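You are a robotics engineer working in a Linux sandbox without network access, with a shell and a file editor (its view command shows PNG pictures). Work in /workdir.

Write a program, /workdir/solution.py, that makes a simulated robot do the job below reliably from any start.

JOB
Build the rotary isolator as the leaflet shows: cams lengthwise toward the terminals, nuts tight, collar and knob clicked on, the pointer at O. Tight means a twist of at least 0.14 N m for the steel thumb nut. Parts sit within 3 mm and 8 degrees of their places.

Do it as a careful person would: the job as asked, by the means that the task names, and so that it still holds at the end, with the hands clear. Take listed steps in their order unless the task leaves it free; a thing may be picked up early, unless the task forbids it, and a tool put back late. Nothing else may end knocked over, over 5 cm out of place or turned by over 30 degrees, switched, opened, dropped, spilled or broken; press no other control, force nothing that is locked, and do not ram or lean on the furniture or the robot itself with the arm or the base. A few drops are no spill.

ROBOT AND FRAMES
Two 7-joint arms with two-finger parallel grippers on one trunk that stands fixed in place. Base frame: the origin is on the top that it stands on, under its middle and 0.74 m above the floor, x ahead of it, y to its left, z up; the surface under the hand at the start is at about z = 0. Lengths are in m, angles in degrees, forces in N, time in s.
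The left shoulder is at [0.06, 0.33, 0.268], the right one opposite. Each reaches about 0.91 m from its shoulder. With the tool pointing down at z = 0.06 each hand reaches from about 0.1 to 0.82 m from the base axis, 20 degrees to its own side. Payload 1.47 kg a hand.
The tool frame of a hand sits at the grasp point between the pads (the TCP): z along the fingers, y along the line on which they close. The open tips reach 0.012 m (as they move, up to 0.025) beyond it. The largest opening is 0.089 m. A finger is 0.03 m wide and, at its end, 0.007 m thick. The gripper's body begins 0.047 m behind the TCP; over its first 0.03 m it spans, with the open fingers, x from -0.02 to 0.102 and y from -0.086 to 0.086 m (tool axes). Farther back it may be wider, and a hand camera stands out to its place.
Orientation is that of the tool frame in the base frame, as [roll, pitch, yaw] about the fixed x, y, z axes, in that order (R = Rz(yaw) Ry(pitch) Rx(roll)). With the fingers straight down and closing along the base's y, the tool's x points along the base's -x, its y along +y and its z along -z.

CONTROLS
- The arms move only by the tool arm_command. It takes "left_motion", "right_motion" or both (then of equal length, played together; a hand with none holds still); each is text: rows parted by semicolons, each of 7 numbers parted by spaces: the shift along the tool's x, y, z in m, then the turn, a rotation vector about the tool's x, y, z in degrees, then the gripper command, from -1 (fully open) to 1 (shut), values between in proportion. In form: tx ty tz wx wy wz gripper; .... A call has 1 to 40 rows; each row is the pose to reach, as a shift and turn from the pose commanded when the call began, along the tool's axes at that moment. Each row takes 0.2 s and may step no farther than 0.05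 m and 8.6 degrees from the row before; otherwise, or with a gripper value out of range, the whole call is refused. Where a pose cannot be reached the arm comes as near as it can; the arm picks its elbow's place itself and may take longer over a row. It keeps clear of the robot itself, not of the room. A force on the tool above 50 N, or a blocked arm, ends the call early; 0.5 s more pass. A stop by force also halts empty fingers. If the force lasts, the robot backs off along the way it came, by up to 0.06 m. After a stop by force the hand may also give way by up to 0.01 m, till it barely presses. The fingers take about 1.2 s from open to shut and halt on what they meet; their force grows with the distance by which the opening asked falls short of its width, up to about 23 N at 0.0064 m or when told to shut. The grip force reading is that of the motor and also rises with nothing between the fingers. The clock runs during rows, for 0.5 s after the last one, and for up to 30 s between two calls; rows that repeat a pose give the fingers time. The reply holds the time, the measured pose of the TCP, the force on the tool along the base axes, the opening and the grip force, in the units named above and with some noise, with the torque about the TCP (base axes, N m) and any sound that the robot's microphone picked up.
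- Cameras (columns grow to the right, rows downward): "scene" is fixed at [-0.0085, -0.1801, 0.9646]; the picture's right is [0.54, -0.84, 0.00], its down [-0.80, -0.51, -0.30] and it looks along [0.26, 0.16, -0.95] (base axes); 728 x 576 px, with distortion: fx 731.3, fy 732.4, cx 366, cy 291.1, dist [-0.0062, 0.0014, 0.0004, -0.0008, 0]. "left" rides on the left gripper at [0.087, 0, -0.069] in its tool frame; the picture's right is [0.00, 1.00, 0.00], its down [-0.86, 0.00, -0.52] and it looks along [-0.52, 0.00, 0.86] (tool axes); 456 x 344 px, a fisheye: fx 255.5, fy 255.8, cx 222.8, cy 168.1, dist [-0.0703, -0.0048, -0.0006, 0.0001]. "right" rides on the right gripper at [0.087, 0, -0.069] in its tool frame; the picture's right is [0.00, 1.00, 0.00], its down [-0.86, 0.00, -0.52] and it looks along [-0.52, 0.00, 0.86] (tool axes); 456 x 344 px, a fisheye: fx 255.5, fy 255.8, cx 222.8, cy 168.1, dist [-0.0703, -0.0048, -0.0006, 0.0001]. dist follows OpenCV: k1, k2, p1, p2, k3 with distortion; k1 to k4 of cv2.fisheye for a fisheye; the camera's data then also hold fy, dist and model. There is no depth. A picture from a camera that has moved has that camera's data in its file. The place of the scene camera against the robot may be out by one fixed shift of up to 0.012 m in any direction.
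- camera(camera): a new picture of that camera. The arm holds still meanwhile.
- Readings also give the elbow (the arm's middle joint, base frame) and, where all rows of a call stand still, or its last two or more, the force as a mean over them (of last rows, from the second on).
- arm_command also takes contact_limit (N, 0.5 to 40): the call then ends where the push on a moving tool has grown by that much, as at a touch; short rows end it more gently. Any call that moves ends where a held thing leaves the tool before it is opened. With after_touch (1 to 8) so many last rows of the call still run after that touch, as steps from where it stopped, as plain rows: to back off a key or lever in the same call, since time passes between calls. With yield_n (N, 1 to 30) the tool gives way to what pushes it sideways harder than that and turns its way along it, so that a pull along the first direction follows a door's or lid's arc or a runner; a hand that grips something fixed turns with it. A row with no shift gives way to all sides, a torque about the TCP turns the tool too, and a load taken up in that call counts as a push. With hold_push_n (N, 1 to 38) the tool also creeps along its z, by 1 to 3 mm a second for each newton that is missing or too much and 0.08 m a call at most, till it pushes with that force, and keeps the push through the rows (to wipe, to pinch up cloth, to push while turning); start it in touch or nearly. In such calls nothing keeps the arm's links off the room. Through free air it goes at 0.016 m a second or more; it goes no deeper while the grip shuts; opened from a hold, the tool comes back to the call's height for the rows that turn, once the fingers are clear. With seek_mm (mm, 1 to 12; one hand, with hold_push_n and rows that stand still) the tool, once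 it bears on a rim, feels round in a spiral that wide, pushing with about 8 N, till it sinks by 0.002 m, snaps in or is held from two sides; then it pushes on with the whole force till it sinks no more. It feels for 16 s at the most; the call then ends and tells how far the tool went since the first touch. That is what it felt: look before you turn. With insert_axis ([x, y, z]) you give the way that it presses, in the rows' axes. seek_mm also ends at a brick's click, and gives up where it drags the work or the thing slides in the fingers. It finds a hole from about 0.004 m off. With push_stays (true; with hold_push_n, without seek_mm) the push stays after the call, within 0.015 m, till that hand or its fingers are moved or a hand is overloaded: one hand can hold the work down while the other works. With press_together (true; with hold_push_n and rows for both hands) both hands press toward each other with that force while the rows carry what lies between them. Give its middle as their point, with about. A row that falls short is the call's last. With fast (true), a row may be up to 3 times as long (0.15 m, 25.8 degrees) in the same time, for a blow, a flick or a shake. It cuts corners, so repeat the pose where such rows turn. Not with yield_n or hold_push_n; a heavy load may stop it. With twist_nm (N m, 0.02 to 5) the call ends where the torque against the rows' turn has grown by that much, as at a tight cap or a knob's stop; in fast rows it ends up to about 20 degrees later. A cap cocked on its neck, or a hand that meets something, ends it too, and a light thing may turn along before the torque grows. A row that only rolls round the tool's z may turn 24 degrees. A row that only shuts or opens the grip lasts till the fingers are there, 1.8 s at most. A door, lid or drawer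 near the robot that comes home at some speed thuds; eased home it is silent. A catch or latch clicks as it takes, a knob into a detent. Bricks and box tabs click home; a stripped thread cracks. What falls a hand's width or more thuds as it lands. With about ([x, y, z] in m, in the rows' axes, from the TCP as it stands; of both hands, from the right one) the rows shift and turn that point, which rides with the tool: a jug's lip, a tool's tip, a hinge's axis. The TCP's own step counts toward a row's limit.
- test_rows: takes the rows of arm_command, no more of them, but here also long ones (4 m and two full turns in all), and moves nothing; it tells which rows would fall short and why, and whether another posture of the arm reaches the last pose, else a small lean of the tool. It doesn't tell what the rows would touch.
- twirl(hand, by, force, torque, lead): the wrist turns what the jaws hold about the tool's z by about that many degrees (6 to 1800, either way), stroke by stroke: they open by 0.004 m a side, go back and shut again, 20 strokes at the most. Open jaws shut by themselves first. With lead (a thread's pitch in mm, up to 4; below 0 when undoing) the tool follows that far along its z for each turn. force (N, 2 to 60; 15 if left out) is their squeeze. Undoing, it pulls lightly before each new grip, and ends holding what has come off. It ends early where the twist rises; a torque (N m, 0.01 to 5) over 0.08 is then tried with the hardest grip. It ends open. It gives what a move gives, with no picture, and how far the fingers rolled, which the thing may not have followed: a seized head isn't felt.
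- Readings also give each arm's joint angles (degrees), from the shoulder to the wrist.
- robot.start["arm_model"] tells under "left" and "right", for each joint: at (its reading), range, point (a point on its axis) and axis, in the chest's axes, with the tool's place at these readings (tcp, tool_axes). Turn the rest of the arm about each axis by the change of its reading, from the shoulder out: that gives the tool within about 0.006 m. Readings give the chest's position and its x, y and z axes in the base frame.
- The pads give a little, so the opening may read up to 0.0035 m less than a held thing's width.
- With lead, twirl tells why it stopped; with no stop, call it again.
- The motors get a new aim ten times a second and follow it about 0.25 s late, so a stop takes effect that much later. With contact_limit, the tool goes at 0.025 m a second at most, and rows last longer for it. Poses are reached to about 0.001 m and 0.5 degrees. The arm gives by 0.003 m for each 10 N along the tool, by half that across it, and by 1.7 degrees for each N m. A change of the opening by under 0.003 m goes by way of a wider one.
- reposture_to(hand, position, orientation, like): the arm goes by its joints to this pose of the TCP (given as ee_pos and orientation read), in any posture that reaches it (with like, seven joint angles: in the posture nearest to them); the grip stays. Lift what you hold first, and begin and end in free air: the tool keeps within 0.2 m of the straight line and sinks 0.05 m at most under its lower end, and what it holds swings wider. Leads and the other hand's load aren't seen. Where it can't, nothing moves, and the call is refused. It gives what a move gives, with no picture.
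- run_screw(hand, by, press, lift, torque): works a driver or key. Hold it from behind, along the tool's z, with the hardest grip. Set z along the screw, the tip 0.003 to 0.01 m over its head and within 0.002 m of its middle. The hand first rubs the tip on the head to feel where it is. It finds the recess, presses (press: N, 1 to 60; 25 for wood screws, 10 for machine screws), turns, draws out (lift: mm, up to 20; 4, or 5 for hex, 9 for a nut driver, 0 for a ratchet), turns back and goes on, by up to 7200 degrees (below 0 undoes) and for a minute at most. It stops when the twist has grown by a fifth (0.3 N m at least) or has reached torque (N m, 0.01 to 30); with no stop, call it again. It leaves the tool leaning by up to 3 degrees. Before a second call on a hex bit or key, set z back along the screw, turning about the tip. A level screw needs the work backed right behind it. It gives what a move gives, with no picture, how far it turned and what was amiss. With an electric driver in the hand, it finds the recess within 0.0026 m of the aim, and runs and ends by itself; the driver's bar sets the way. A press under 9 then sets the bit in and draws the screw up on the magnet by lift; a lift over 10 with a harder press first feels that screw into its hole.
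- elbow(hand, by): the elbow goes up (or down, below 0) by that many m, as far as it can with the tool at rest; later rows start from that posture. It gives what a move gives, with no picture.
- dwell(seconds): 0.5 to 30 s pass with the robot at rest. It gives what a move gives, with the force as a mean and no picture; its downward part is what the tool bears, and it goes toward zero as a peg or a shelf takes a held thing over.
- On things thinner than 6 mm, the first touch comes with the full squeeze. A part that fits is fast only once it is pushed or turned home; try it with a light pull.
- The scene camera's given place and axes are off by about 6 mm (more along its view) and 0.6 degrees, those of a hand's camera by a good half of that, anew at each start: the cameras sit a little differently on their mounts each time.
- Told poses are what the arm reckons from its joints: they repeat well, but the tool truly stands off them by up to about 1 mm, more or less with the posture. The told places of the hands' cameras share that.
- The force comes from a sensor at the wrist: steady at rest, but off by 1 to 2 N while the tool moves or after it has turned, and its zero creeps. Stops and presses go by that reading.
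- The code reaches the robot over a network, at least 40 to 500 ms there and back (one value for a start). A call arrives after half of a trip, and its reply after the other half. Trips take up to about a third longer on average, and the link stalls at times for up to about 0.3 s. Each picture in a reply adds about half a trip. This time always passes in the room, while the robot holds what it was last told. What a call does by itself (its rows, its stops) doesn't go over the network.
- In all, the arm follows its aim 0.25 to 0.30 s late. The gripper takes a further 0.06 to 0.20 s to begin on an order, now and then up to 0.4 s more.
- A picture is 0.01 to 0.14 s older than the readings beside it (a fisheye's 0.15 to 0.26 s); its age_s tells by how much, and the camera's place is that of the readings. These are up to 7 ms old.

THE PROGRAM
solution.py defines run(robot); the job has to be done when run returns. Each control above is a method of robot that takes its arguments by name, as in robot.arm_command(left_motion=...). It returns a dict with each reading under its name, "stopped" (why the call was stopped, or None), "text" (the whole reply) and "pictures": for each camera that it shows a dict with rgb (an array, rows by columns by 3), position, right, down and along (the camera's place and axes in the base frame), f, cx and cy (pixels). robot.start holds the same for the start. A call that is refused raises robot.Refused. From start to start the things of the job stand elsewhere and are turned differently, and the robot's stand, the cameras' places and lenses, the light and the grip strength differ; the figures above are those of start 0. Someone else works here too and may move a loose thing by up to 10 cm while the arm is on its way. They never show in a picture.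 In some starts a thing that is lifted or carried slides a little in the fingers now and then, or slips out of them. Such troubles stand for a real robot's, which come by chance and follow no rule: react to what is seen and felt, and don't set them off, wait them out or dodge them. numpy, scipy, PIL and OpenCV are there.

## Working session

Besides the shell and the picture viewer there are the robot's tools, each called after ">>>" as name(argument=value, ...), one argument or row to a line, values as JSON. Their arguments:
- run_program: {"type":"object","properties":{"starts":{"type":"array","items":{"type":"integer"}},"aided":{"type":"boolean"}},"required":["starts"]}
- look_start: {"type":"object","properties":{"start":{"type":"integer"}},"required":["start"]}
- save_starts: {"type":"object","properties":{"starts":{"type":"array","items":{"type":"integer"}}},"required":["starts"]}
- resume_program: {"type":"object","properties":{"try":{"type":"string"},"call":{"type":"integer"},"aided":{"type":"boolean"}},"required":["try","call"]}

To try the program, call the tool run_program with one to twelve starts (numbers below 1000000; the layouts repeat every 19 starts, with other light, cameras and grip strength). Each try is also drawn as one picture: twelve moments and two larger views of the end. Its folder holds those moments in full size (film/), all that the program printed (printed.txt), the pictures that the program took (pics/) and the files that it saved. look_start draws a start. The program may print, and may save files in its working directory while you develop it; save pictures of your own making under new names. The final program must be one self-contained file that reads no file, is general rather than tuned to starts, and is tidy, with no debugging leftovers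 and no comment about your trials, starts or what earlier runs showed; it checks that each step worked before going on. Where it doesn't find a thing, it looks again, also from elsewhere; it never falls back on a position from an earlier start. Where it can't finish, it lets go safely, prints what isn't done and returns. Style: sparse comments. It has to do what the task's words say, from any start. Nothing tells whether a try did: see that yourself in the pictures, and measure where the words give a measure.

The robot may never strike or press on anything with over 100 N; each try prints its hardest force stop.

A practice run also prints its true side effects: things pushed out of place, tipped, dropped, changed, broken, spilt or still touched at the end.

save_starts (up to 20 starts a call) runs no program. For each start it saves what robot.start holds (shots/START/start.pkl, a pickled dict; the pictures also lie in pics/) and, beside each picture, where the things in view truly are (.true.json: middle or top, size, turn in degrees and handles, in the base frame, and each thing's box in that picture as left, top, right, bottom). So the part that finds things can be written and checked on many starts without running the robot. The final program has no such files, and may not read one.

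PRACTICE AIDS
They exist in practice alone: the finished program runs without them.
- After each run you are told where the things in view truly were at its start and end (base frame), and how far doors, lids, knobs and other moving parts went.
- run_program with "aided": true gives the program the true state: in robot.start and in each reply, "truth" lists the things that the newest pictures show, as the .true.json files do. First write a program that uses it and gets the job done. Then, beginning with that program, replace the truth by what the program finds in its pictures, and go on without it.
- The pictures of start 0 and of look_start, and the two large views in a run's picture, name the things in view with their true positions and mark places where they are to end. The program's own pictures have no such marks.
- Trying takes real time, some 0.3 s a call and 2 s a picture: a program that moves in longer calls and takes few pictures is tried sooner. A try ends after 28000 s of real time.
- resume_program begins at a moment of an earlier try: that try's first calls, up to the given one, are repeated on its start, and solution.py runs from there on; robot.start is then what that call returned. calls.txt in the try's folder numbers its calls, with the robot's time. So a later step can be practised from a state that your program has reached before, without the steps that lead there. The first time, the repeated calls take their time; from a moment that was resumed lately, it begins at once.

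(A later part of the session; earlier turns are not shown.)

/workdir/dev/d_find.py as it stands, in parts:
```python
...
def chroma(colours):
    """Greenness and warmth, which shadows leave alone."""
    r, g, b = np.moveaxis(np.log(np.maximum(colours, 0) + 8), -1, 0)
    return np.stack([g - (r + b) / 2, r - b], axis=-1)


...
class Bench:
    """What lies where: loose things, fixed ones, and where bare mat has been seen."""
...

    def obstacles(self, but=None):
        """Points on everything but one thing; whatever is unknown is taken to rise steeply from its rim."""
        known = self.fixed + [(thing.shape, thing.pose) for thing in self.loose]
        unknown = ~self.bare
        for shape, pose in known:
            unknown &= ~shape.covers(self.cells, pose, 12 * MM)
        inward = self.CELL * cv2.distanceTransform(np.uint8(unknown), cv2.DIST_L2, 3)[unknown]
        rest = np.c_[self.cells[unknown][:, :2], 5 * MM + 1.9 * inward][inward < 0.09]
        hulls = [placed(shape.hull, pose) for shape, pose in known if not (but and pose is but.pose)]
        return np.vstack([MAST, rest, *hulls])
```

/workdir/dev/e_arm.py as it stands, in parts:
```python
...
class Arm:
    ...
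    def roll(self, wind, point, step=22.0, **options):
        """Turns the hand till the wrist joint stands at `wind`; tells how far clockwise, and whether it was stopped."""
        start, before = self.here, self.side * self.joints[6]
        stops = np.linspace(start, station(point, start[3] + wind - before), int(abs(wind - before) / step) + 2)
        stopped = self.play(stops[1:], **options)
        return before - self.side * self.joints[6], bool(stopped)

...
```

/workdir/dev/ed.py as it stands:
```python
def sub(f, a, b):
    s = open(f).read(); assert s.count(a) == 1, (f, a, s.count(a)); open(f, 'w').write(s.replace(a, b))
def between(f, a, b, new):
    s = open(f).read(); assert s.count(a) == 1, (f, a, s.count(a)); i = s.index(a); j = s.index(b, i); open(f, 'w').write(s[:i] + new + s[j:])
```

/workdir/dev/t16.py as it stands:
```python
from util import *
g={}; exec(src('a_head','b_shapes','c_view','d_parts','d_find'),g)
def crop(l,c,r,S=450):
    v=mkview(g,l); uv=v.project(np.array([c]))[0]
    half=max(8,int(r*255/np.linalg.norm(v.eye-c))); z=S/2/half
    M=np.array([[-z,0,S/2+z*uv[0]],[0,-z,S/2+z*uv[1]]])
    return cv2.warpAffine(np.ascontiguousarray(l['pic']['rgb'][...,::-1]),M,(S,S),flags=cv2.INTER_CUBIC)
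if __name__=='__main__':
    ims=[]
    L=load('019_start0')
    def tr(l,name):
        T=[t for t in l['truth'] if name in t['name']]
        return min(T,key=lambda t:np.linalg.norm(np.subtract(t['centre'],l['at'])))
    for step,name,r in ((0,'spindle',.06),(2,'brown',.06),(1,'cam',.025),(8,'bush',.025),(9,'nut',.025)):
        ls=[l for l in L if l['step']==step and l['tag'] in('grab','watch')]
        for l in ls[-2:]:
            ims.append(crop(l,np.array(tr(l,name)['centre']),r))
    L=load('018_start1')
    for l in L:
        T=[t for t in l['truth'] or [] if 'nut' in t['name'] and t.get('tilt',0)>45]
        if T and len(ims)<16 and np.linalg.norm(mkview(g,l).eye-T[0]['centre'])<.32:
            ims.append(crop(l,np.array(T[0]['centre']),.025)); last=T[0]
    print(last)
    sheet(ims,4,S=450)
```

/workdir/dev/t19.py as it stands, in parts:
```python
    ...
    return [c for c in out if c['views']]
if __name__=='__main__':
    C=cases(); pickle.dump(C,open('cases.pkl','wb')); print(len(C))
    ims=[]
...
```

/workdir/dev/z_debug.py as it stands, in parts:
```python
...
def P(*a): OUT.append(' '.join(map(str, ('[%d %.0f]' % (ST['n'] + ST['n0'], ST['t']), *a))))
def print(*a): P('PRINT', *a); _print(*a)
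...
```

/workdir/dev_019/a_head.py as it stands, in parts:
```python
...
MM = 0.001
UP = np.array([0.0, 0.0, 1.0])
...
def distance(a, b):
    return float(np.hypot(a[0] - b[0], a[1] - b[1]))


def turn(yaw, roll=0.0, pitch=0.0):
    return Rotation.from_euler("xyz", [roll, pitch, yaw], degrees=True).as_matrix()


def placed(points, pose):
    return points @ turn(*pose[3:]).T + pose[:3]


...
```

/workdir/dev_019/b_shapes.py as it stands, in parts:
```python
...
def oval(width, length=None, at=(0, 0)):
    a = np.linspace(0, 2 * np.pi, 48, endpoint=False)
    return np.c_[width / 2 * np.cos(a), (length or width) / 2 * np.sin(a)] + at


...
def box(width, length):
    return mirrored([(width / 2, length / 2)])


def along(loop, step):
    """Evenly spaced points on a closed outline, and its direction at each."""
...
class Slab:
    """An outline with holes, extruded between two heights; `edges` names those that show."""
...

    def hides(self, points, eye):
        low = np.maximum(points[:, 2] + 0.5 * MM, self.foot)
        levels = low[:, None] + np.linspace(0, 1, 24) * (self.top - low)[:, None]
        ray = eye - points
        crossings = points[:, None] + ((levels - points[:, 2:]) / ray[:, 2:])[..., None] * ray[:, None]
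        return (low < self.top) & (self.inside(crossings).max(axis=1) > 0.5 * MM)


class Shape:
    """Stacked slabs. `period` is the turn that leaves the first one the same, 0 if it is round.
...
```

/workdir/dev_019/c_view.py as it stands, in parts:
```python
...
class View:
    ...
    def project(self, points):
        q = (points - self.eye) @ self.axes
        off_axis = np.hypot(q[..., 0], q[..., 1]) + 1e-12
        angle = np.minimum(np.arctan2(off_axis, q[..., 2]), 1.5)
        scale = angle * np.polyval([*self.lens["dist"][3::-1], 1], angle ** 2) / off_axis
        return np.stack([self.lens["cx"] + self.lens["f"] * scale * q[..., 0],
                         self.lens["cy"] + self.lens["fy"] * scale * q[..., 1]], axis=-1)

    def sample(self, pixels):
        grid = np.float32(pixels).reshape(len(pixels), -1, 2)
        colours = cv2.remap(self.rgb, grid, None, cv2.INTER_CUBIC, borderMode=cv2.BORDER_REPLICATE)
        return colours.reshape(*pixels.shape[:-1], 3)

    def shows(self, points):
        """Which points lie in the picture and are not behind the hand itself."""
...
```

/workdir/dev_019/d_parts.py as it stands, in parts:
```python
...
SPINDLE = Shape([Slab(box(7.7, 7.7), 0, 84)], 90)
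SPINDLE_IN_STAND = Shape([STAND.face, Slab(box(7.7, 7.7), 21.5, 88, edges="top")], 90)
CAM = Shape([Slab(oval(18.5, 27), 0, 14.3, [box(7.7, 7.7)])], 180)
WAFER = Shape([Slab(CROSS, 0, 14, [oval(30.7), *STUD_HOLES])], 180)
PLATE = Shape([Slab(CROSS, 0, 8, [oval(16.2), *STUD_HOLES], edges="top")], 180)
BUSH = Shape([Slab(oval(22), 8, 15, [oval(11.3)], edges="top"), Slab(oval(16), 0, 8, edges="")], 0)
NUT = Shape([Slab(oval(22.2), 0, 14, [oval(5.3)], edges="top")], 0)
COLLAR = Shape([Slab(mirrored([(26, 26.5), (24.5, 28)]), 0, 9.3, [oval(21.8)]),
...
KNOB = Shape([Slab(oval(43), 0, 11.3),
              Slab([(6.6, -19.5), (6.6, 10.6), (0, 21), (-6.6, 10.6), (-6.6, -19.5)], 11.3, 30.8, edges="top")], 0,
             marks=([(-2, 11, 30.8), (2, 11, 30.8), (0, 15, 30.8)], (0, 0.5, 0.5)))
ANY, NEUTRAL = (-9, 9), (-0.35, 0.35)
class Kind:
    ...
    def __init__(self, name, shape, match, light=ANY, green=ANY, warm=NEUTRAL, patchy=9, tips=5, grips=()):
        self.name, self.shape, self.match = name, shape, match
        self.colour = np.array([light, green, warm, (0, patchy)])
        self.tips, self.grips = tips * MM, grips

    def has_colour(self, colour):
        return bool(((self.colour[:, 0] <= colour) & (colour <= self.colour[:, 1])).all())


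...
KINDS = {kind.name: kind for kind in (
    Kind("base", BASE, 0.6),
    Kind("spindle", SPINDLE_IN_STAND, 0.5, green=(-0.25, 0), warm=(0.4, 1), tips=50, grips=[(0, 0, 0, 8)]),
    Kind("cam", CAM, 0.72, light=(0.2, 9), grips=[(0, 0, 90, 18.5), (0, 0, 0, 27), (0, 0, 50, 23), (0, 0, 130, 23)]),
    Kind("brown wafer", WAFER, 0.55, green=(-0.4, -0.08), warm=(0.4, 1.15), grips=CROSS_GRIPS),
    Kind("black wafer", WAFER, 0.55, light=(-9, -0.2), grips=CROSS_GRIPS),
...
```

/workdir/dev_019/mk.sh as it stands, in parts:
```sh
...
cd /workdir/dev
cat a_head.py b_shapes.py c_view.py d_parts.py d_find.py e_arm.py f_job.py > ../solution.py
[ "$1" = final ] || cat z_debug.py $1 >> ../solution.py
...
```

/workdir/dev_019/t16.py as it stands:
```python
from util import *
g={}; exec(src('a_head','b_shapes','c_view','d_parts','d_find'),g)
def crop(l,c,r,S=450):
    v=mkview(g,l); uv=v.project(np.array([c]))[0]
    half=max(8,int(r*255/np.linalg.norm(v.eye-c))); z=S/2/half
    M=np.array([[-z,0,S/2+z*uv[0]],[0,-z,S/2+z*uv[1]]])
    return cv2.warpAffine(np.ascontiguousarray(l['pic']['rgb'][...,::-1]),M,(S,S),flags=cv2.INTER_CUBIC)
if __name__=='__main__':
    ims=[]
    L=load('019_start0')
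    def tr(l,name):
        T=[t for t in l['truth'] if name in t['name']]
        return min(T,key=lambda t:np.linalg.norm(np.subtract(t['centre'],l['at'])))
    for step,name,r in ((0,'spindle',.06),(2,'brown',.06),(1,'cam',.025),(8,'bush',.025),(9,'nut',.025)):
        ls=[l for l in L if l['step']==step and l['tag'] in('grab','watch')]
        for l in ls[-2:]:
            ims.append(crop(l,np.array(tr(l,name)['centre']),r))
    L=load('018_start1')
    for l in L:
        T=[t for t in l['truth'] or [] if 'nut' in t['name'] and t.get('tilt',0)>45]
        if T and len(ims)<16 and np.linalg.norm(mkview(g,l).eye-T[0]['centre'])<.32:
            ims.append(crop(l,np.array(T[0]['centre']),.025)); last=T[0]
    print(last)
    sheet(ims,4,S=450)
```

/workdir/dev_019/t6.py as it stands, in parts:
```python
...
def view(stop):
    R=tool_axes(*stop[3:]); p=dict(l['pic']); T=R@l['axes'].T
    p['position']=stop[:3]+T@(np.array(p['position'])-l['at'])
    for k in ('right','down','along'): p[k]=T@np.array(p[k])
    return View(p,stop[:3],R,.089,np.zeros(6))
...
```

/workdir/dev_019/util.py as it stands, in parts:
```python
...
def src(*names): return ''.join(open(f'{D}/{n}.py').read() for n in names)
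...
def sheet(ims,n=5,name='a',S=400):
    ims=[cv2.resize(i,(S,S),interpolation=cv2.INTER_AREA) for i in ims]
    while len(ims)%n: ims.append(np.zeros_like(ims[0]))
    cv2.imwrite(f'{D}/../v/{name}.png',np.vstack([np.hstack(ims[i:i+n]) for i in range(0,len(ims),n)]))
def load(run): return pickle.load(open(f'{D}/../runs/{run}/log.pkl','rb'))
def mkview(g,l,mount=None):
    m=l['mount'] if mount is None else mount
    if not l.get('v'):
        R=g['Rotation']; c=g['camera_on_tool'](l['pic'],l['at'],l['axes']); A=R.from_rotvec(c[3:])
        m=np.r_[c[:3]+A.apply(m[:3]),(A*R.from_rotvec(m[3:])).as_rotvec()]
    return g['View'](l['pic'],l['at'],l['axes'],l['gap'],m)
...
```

View /workdir/v/a.png

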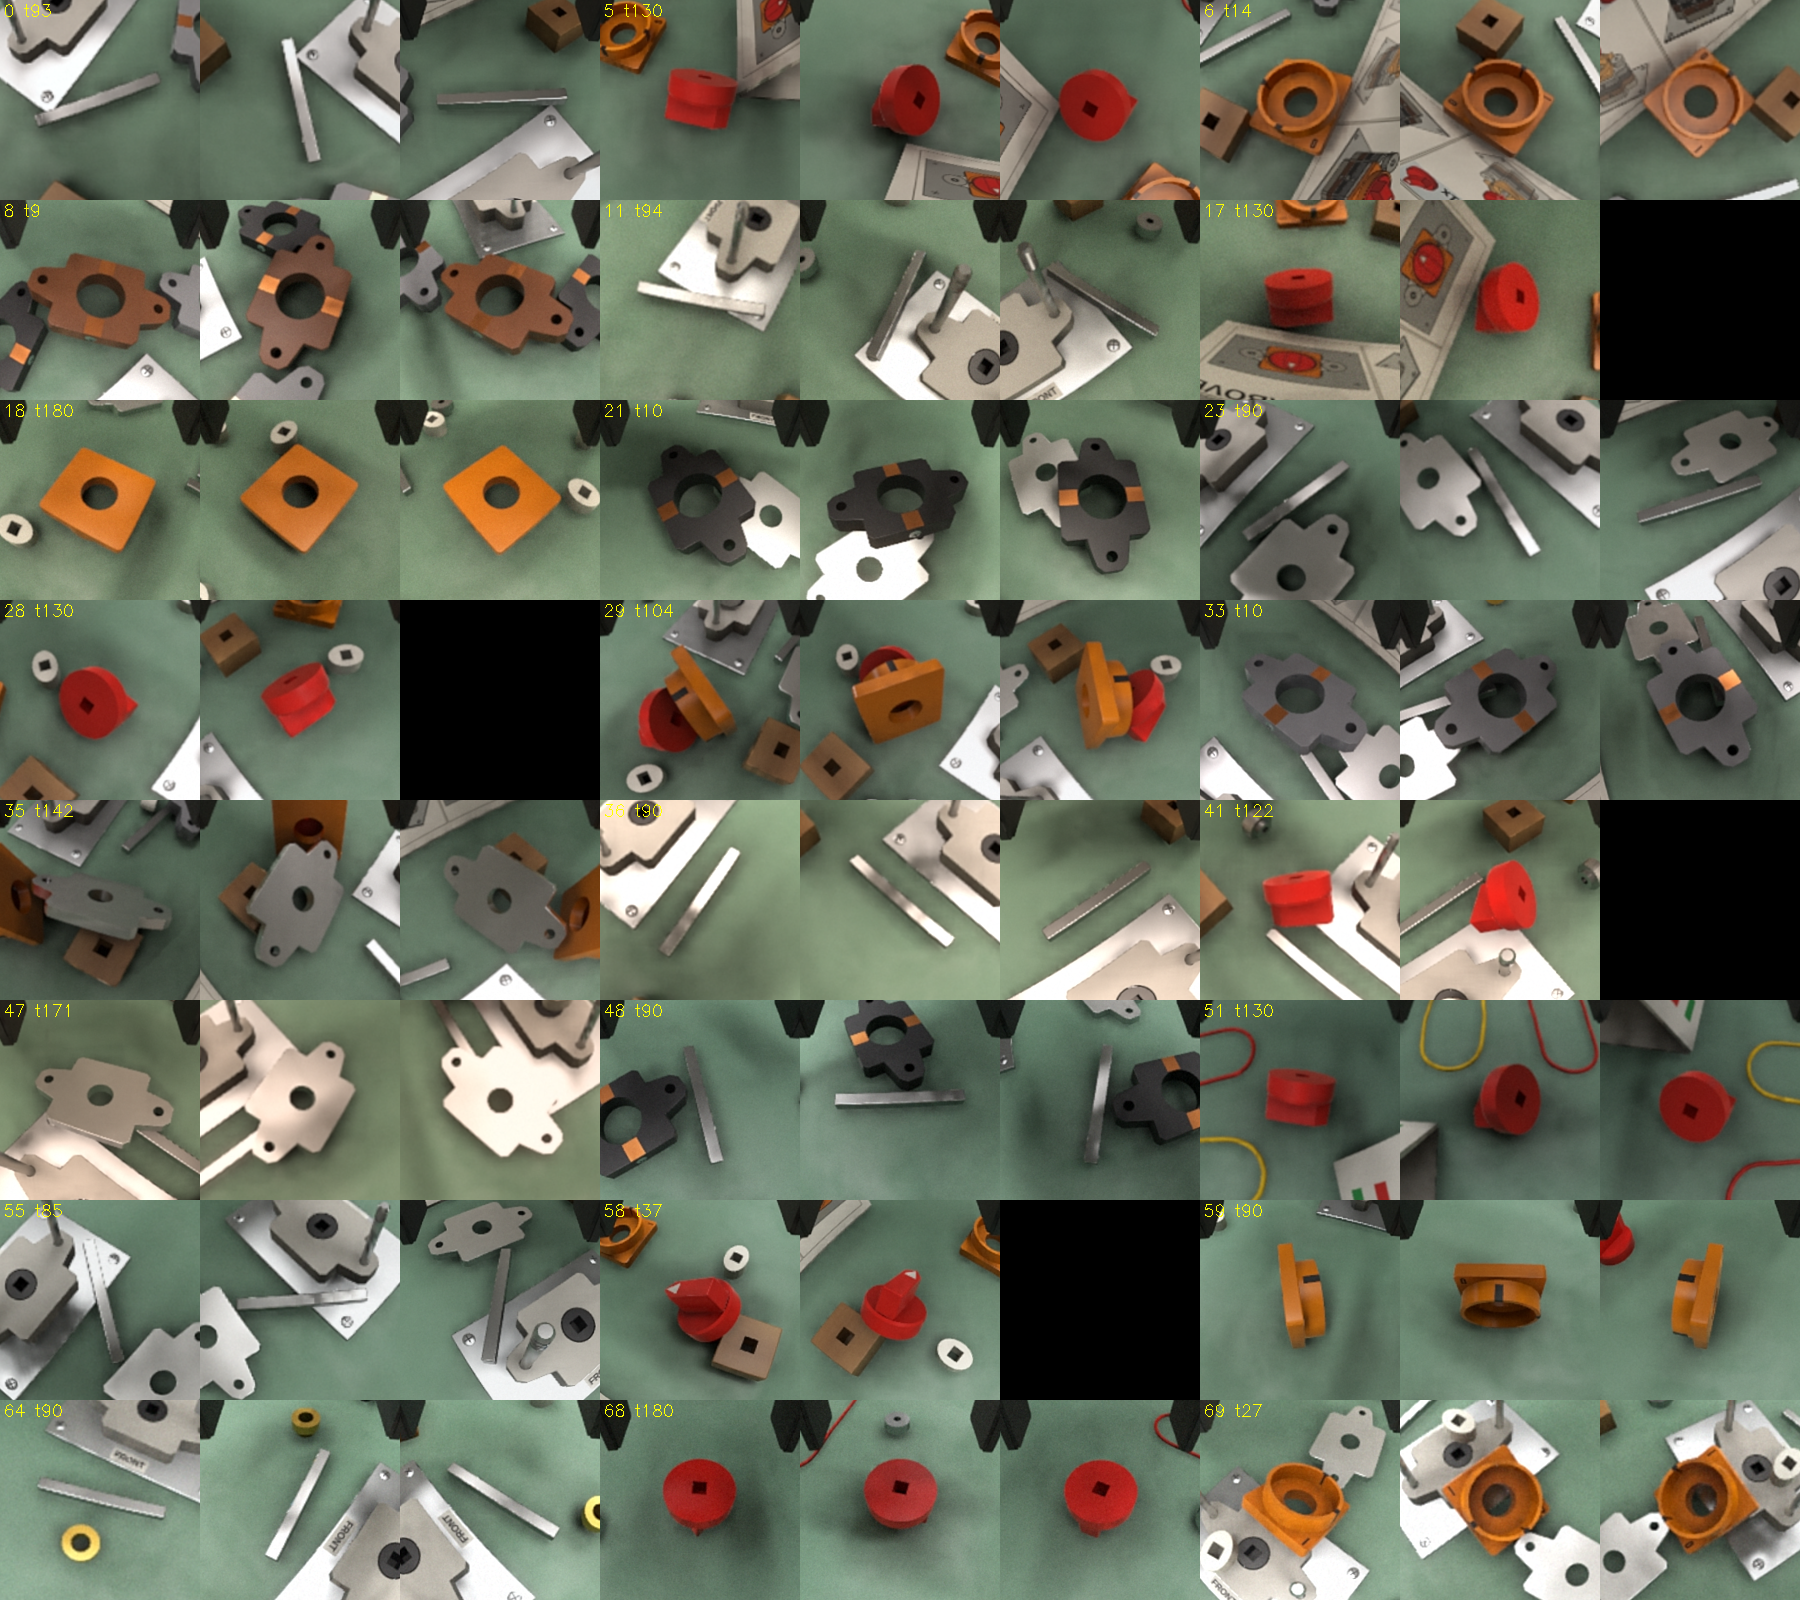

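```bash
cd /workdir/dev; python3 - <<'E'
from ed import *
sub('b_shapes.py','''    def hides(self, points, eye):
        low =''','''    def contains(self, points, by=0.0):
        return (self.inside(points) > by) & (points[..., 2] > self.foot + by) & (points[..., 2] < self.top - by)

    def hides(self, points, eye):
        low =''')
sub('c_view.py','''    def sample(self, pixels):''','''    def ground(self):
        """Where each pixel's ray meets the mat."""
        rows, columns = np.indices(self.rgb.shape[:2])
        x, y = (columns - self.lens["cx"]) / self.lens["f"], (rows - self.lens["cy"]) / self.lens["fy"]
        radius, angles = np.hypot(x, y) + 1e-9, np.linspace(0, 1.3, 100)
        angle = np.interp(radius, angles * np.polyval([*self.lens["dist"][3::-1], 1], angles ** 2), angles)
        rays = np.dstack([x, y, radius / np.tan(angle)]) @ self.axes.T
        return self.eye - rays * self.eye[2] / np.minimum(rays[..., 2:], -0.01)

    def sample(self, pixels):''')
sub('d_parts.py','Slab(oval(16), 0, 8, edges="")]','Slab(oval(16), 0, 8, [oval(11.3)], edges="")]')
sub('d_parts.py','NUT = Shape([Slab(oval(22.2), 0, 14, [oval(5.3)], edges="top")], 0)','NUT = Shape([Slab(oval(22.2), 4.5, 14, [oval(5.3)], edges="top"), Slab(oval(13), 0, 4.5, [oval(5.3)], edges="")], 0)')
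sub('d_parts.py','''11.3, 30.8, edges="top")], 0,''','''11.3, 30.8, edges="top"),
              Slab(box(7.7, 7.7), 0, 5, edges="")], 0,''')
E
cat > d_tumble.py <<'E'
# ---------------------------------------------------------------- parts that have tumbled

def sphere(count):
    z, a = np.linspace(-1, 1, 2 * count + 1)[1::2], np.arange(count) * np.pi * (3 - np.sqrt(5))
    return np.c_[np.sqrt(1 - z * z) * np.cos(a), np.sqrt(1 - z * z) * np.sin(a), z]


def some(rows, count):
    return rows[np.linspace(0, len(rows) - 1, count).astype(int)]


def lookup(image, pixels):
    column, row = (np.clip(np.int32(pixels[..., i] + 0.5), 0, image.shape[1 - i] - 1) for i in (0, 1))
    return image[row, column]


class Solid:
    """How a shape looks from every side: points on its edges and in its silhouette, measured from its middle."""
    SIDES = sphere(240)

    def __init__(self, shape):
        self.shape, self.middle = shape, shape.height / 2 * UP
        rims = np.vstack([np.c_[p, np.full(len(p), z), t, np.zeros(len(p))] for slab in shape.slabs
                          for loop in slab.loops for p, t in [along(loop, MM)] for z in (slab.foot, slab.top)])
        self.hull = rims[:, :3] - self.middle
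        self.radius = np.linalg.norm(self.hull, axis=1).max()
        self.edges, self.patches, sizes = [], [], []
        for side in self.SIDES:
            edges = np.vstack([rims, self.flanks(side)])
            edges = edges[~self.march(edges[:, :3], side, 0.4 * MM)[1].any(axis=1)]
            across = np.linalg.svd(side[None])[2][1:] * self.radius
            grid = np.mgrid[-1:1:34j, -1:1:34j].reshape(2, -1).T @ across + self.middle + side * self.radius
            steps, inside = self.march(grid, -side, 0)
            patch = steps[np.arange(len(grid)), inside.argmax(axis=1)][inside.any(axis=1)]
            self.edges.append(some(edges, 120) - [*self.middle, 0, 0, 0])
            self.patches.append(some(patch, 60) - self.middle)
            sizes.append((len(edges), len(patch)))
        self.edges, self.patches = np.float32(self.edges), np.float32(self.patches)
        self.sizes = sizes / np.mean(sizes, axis=0)

    def flanks(self, side):
        """The upright lines at which the slabs' walls turn out of sight."""
        lines = []
        for slab in self.shape.slabs:
            loop = slab.loops[0]
            facing = (np.roll(loop, -1, axis=0) - loop) @ [side[1], -side[0]] > 0
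            step = MM / max(np.hypot(*side[:2]), 0.1)
            lines += [(*corner, z, *UP) for corner in loop[facing != np.roll(facing, 1)]
                      for z in np.arange(slab.foot + step / 2, slab.top, step)]
        return np.reshape(lines, (-1, 6))

    def march(self, points, direction, depth):
        steps = points[:, None] + np.arange(MM, 2 * self.radius, 1.2 * MM)[:, None] * direction
        return steps, np.any([slab.contains(steps, depth) for slab in self.shape.slabs], axis=0)


class Clues:
    """What a picture tells of a missing part: how edges run, and which pixels speak for it (+1) or against (-1)."""

    def __init__(self, view, kind, bench):
        self.view, self.ground = view, view.ground()
        foreign, shown = np.float32(view.foreign(view.rgb)), view.shows(self.ground)
        taken = np.uint8(~lookup(bench.bare, (self.ground[..., 1::-1] - bench.cells[0, 0, 1::-1]) / bench.CELL))
        for shape, pose in bench.known():
            for slab in shape.slabs:
                loop = along(slab.loops[0], 4 * MM)[0]
                corners = np.vstack([np.c_[loop, np.full(len(loop), z)] for z in (slab.foot, slab.top)])
                cv2.fillConvexPoly(taken, cv2.convexHull(np.int32(view.project(placed(corners, pose)))), 1)
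        new = (cv2.dilate(taken, np.ones((7, 7))) == 0) & kind.has_hue(chroma(view.rgb) - view.mat)
        self.votes = np.float32(shown * (foreign * new + foreign - 1))
        dy, dx = np.gradient(np.dstack([0.6 * np.log(view.rgb + 15), 0.35 * foreign]), axis=(0, 1))
        tensor = np.float32(np.dstack([(dy * dy - dx * dx).sum(axis=2), -2 * (dx * dy).sum(axis=2),
                                       (dx * dx + dy * dy).sum(axis=2)]) * shown[..., None])
        wide = cv2.GaussianBlur(tensor, (0, 0), 1.8)
        self.coarse = wide[..., :2] / (wide[..., 2:] + 0.0015)
        self.fine = tensor[..., :2] / (0.5 * tensor[..., 2:] + 0.8 * wide[..., 2:] + 0.002)

    def score(self, solid, places, turns, sharp):
        """How well each of many poses explains the picture."""
        side = (np.einsum("ni,nij->nj", self.view.eye - places, turns) @ solid.SIDES.T).argmax(axis=1)
        back, every = turns.transpose(0, 2, 1), 1 if sharp else 4
        edges = solid.edges[:, ::every][side]
        points = edges[..., :3] @ back + places[:, None]
        pixels = self.view.project(points)
        a, b = np.moveaxis(self.view.project(points + MM * edges[..., 3:] @ back) - pixels, -1, 0)
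        field = lookup(self.fine if sharp else self.coarse, pixels)
        agree = (field[..., 0] * (a * a - b * b) + field[..., 1] * 2 * a * b) / (a * a + b * b + 0.01)
        votes = lookup(self.votes, self.view.project(solid.patches[:, ::every][side] @ back + places[:, None]))
        return (agree.mean(axis=1) - 0.15) * solid.sizes[side, 0] + 0.4 * votes.mean(axis=1) * solid.sizes[side, 1]


class Floor:
    """The heights of the known things round a spot, on which a part may have come to rest."""

    def __init__(self, bench, spot):
        self.corner = spot[:2] - 200 * MM
        cells = np.moveaxis(np.mgrid[0:400, 0:400, 0:1], 0, -1)[:, :, 0] * MM + [*self.corner, 0]
        heights = np.zeros((400, 400), np.float32)
        for shape, pose in bench.known():
            local = (cells - pose[:3]) @ turn(*pose[3:])
            for slab in shape.slabs:
                heights = np.maximum(heights, np.float32((slab.inside(local) > 0) * (pose[2] + slab.top)))
        self.low, self.high = (change(heights, np.ones((7, 7))) for change in (cv2.erode, cv2.dilate))

    def gaps(self, solid, places, turns):
        """How far each pose sinks into what is there, and how far it floats above it."""
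        points = some(solid.hull, 90) @ turns.transpose(0, 2, 1) + places[:, None]
        cells = (points[..., 1::-1] - self.corner[::-1]) / MM
        return (lookup(self.low, cells) - points[..., 2]).max(axis=1), (points[..., 2] - lookup(self.high, cells)).min(axis=1)


def locate(solid, clues, floor, spot, spread):
    """Searches all places and attitudes near a spot; returns the best middle, turn and score."""
    random = np.random.default_rng(0)

    def rate(places, turns, sharp):
        sunk, afloat = floor.gaps(solid, places, turns)
        odd = 40 * np.maximum(sunk - MM, 0) + np.minimum(15 * np.maximum(afloat - MM, 0), 0.15)
        return np.mean([clue.score(solid, places, turns, sharp) for clue in clues], axis=0) - odd

    # Attitudes in which the part lies low are tried more often.
    attitudes = Rotation.from_quat(random.normal(size=(40000, 4))).as_matrix()
    odds = np.exp((attitudes[:, 2] @ some(solid.hull, 90).T).min(axis=1) / (3 * MM))
    odds = 0.7 * odds / odds.sum() + 0.3 / len(odds)
    found = []
    for _ in range(int(6 + spread / (4 * MM))):
        turns = attitudes[random.choice(len(odds), 8000, p=odds)]
        places = np.c_[spot[:2] + random.uniform(-spread, spread, (8000, 2)), np.zeros(8000)]
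        places[:, 2] = floor.gaps(solid, places, turns)[0]
        found.append((places, turns, rate(places, turns, False)))
    places, turns, scores = (np.concatenate(column) for column in zip(*found))
    for keep, tries, stride, sharp in [(500, 10, 2.5, False)] * 4 + [(150, 14, 1.3, False)] * 4 + \
                                      [(60, 20, 0.9, True)] * 5 + [(12, 60, 0.5, True)] * 5:
        best = np.argsort(-scores)[:keep]
        steps = random.normal(size=(keep, tries, 6)) * stride * MM * random.uniform(0.2, 1.2, (keep, tries, 1))
        steps[:, 0] = 0
        nudges = Rotation.from_rotvec(steps[..., 3:].reshape(-1, 3) * 1.3 / solid.radius).as_matrix()
        places = (places[best, None] + steps[..., :3]).reshape(-1, 3)
        turns = nudges @ np.repeat(turns[best], tries, axis=0)
        scores = rate(places, turns, sharp)
        best = scores.reshape(keep, tries).argmax(axis=1) + np.arange(keep) * tries
        places, turns, scores = places[best], turns[best], scores[best]
    return places[scores.argmax()], turns[scores.argmax()], scores.max()


E
python3 - <<'E'
from ed import *
sub('d_parts.py','''    def has_colour(self, colour):''','''    def has_hue(self, hues):
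        low, high = (self.colour[1:3] if self.body is self.shape else np.array([ANY, NEUTRAL])).T
        return ((low - 0.1 < hues) & (hues < high + 0.1)).all(axis=-1)

    def has_colour(self, colour):''')
sub('d_parts.py','''        self.colour = np''','''        self.body = SPINDLE if shape is SPINDLE_IN_STAND else shape
        self.colour = np''')
sub('d_find.py','''    def obstacles(self, but=None):''','''    def known(self):
        return self.fixed + [(thing.shape, thing.pose) for thing in self.loose]

    def obstacles(self, but=None):''')
sub('d_find.py','''        known = self.fixed + [(thing.shape, thing.pose) for thing in self.loose]
        unknown = ~self.bare
''','''        known, unknown = self.known(), ~self.bare
''')
sub('mk.sh','d_find.py e_arm.py','d_find.py d_tumble.py e_arm.py')
E
cat > t20.py <<'E'
from util import *
import sys,time
g={}; exec(src('a_head','b_shapes','c_view','d_parts','d_find','d_tumble'),g); globals().update(g)
np.set_printoptions(suppress=True,precision=1,linewidth=200)
C=pickle.load(open('cases.pkl','rb'))
SOL={}
def solid_of(shape):
    if shape not in SOL: SOL[shape]=Solid(shape)
    return SOL[shape]
def bench_of(c):
    b=Bench(); l=c['lost']; b.bare=np.unpackbits(l['bare'])[:b.bare.size].reshape(b.bare.shape)>0
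    # earlier strays were entered as stand-ins: drop the spindle's
    b.fixed=[(g[n],p) for n,p in l['known'] if not (n=='WAFER' and not any('wafer' in t['name'] and distance(t['centre'],p)<.01 for v in [l]+c['views'] for t in v['truth']))]
    return b
def draw(view,solid,p,R,S=200):
    side=((view.eye-p)@R@solid.SIDES.T).argmax()
    uv=view.project(solid.edges[side][:,:3]@R.T+p); c=view.project(p[None])[0]
    half=int(1.6*solid.radius*255/np.linalg.norm(view.eye-p))+6; z=S/2/half
    M=np.array([[-z,0,S/2+z*c[0]],[0,-z,S/2+z*c[1]]])
    im=cv2.warpAffine(np.ascontiguousarray(view.lens['rgb'][...,::-1]),M,(S,S),flags=cv2.INTER_CUBIC)
    for q in uv: cv2.circle(im,tuple(np.int32(16*(M@[*q,1]))),14,(255,255,0),-1,cv2.LINE_AA,4)
    return im
def one(i,spread=.02):
    c=C[i]; k=KINDS[c['name']]; t=c['t']; b=bench_of(c); t0=time.time()
    s=solid_of(k.body); t1=time.time()
    views=[mkview(g,l) for l in c['views']]; clues=[Clues(v,k,b) for v in views]
    spot=np.array(t['centre'])+[.008,-.008,0]
    p,R,sc=locate(s,clues,Floor(b,spot),spot,spread)
    tilt=np.degrees(np.arccos(R[2,2])); dt=abs(tilt-t['tilt'])
    if k.body in (CAM,PLATE,SPINDLE,WAFER): dt=min(dt,abs(180-tilt-t['tilt']))
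    e=np.linalg.norm(p-t['centre'])*1000
    txt='%2d %-12s n%d true tilt %3d z%3.0f | tilt %3.0f err %s score %.2f  %s (%.0f+%.0f s)'%(i,c['name'],len(views),t['tilt'],t['centre'][2]*1000,tilt,(p-t['centre'])*1000,sc,'BAD' if e>4 or dt>15 else '',t1-t0,time.time()-t1)
    ims=[draw(v,s,p,R) for v in views]+[np.zeros((200,200,3),np.uint8)]*(3-len(views))
    cv2.putText(ims[0],'%d'%i,(3,16),0,.55,(0,255,255),1)
    return txt,ims,e>4 or dt>15
if __name__=='__main__':
    from multiprocessing import Pool
    ids=[int(a) for a in sys.argv[1:]] or sorted(range(len(C)),key=lambda i:C[i]['name'])
    with Pool(2) as P: res=P.map(one,ids,chunksize=max(1,len(ids)//8))
    for r in res: print(r[0])
    bad=[im for r in res if r[2] or len(ids)<13 for im in r[1]]
    if bad: sheet(bad[:63],9,S=200)
E
export OMP_NUM_THREADS=1 OPENBLAS_NUM_THREADS=1; time python3 t20.py 14 19 31 37 0 5 29 35 8 24
```

```text
14 bush         n3 true tilt  67 z 10 | tilt  66 err [-0.3 -0.1  0.3] score 0.78   (0+3 s)
19 nut          n3 true tilt  90 z 11 | tilt 145 err [ 1.4 -2.2  2.1] score 0.36  BAD (0+3 s)
31 nut          n3 true tilt 180 z  7 | tilt 176 err [-0.1  0.1  0.7] score 0.82   (0+3 s)
37 nut          n3 true tilt  90 z 11 | tilt  88 err [ 0.2 -4.1  0.1] score 0.23  BAD (0+3 s)
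 0 spindle      n3 true tilt  93 z  6 | tilt  87 err [-0.8 -0.7  1.4] score 1.06   (1+3 s)
 5 knob         n3 true tilt 130 z 15 | tilt 129 err [0.1 0.  0.5] score 0.92   (1+3 s)
29 collar       n3 true tilt 104 z 27 | tilt 104 err [-0.2 -2.2  9.3] score 0.26  BAD (1+3 s)
35 top plate    n3 true tilt 142 z 20 | tilt 141 err [-0.6 -0.9 -0. ] score 0.74   (1+3 s)
 8 brown wafer  n3 true tilt   9 z 14 | tilt 172 err [-0.4  0.2  1.2] score 1.04   (1+3 s)
24 nut          n3 true tilt   0 z 27 | tilt 166 err [-0.6 -0.9  4. ] score 0.28  BAD (0+3 s)
real	0m18.126s
user	0m34.243s
sys	0m0.457s
```

View /workdir/v/a.png

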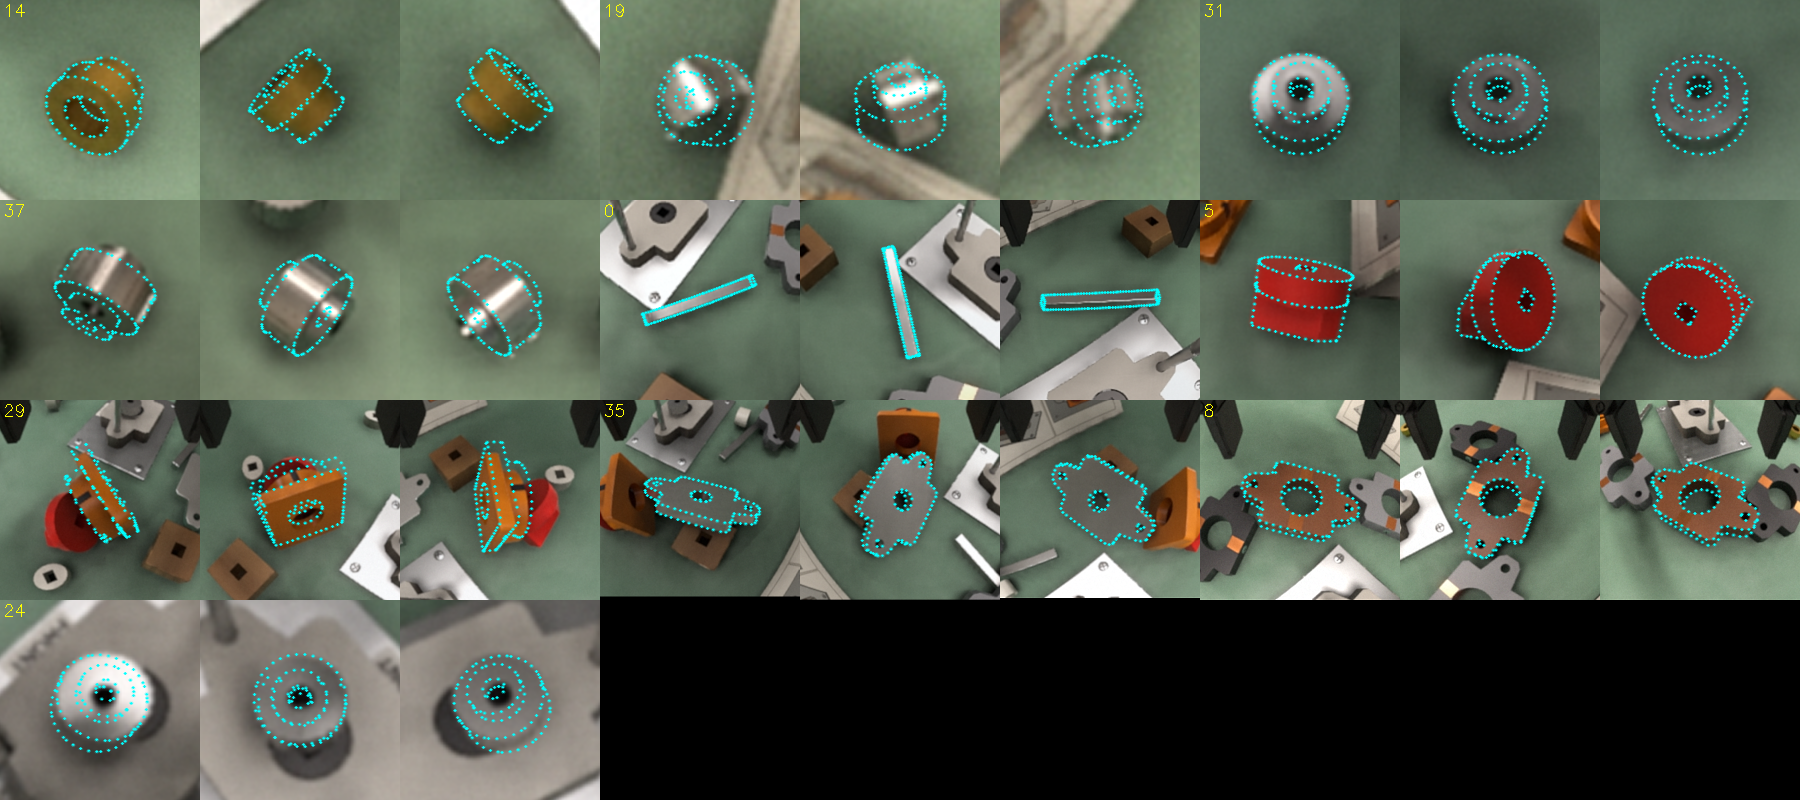

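```bash
cd /workdir/dev; cp ../v/a.png ../v/b.png; cat > t21.py <<'E'
from t20 import *
from t16 import crop
ims=[]
for i in map(int,sys.argv[1:]):
    c=C[i]; k=KINDS[c['name']]; b=bench_of(c)
    for l in c['views'][:2]:
        cl=Clues(mkview(g,l),k,b); cen=np.array(c['t']['centre']); r=solid_of(k.body).radius*2.2
        def f(im): return crop(dict(l,pic=dict(l['pic'],rgb=np.uint8(np.clip(im,0,255)))),cen,r,200)
        ims+=[crop(l,cen,r,200),f(np.dstack([cl.votes*127+128]*3))]+[f(np.dstack([128+127*F[...,0],128+127*F[...,1],255*np.hypot(*F.T).T])) for F in (cl.coarse,cl.fine)]
sheet(ims,8,name='c',S=200)
E
python3 t21.py 19 37 24 29 31
```

```text
(no output)
```

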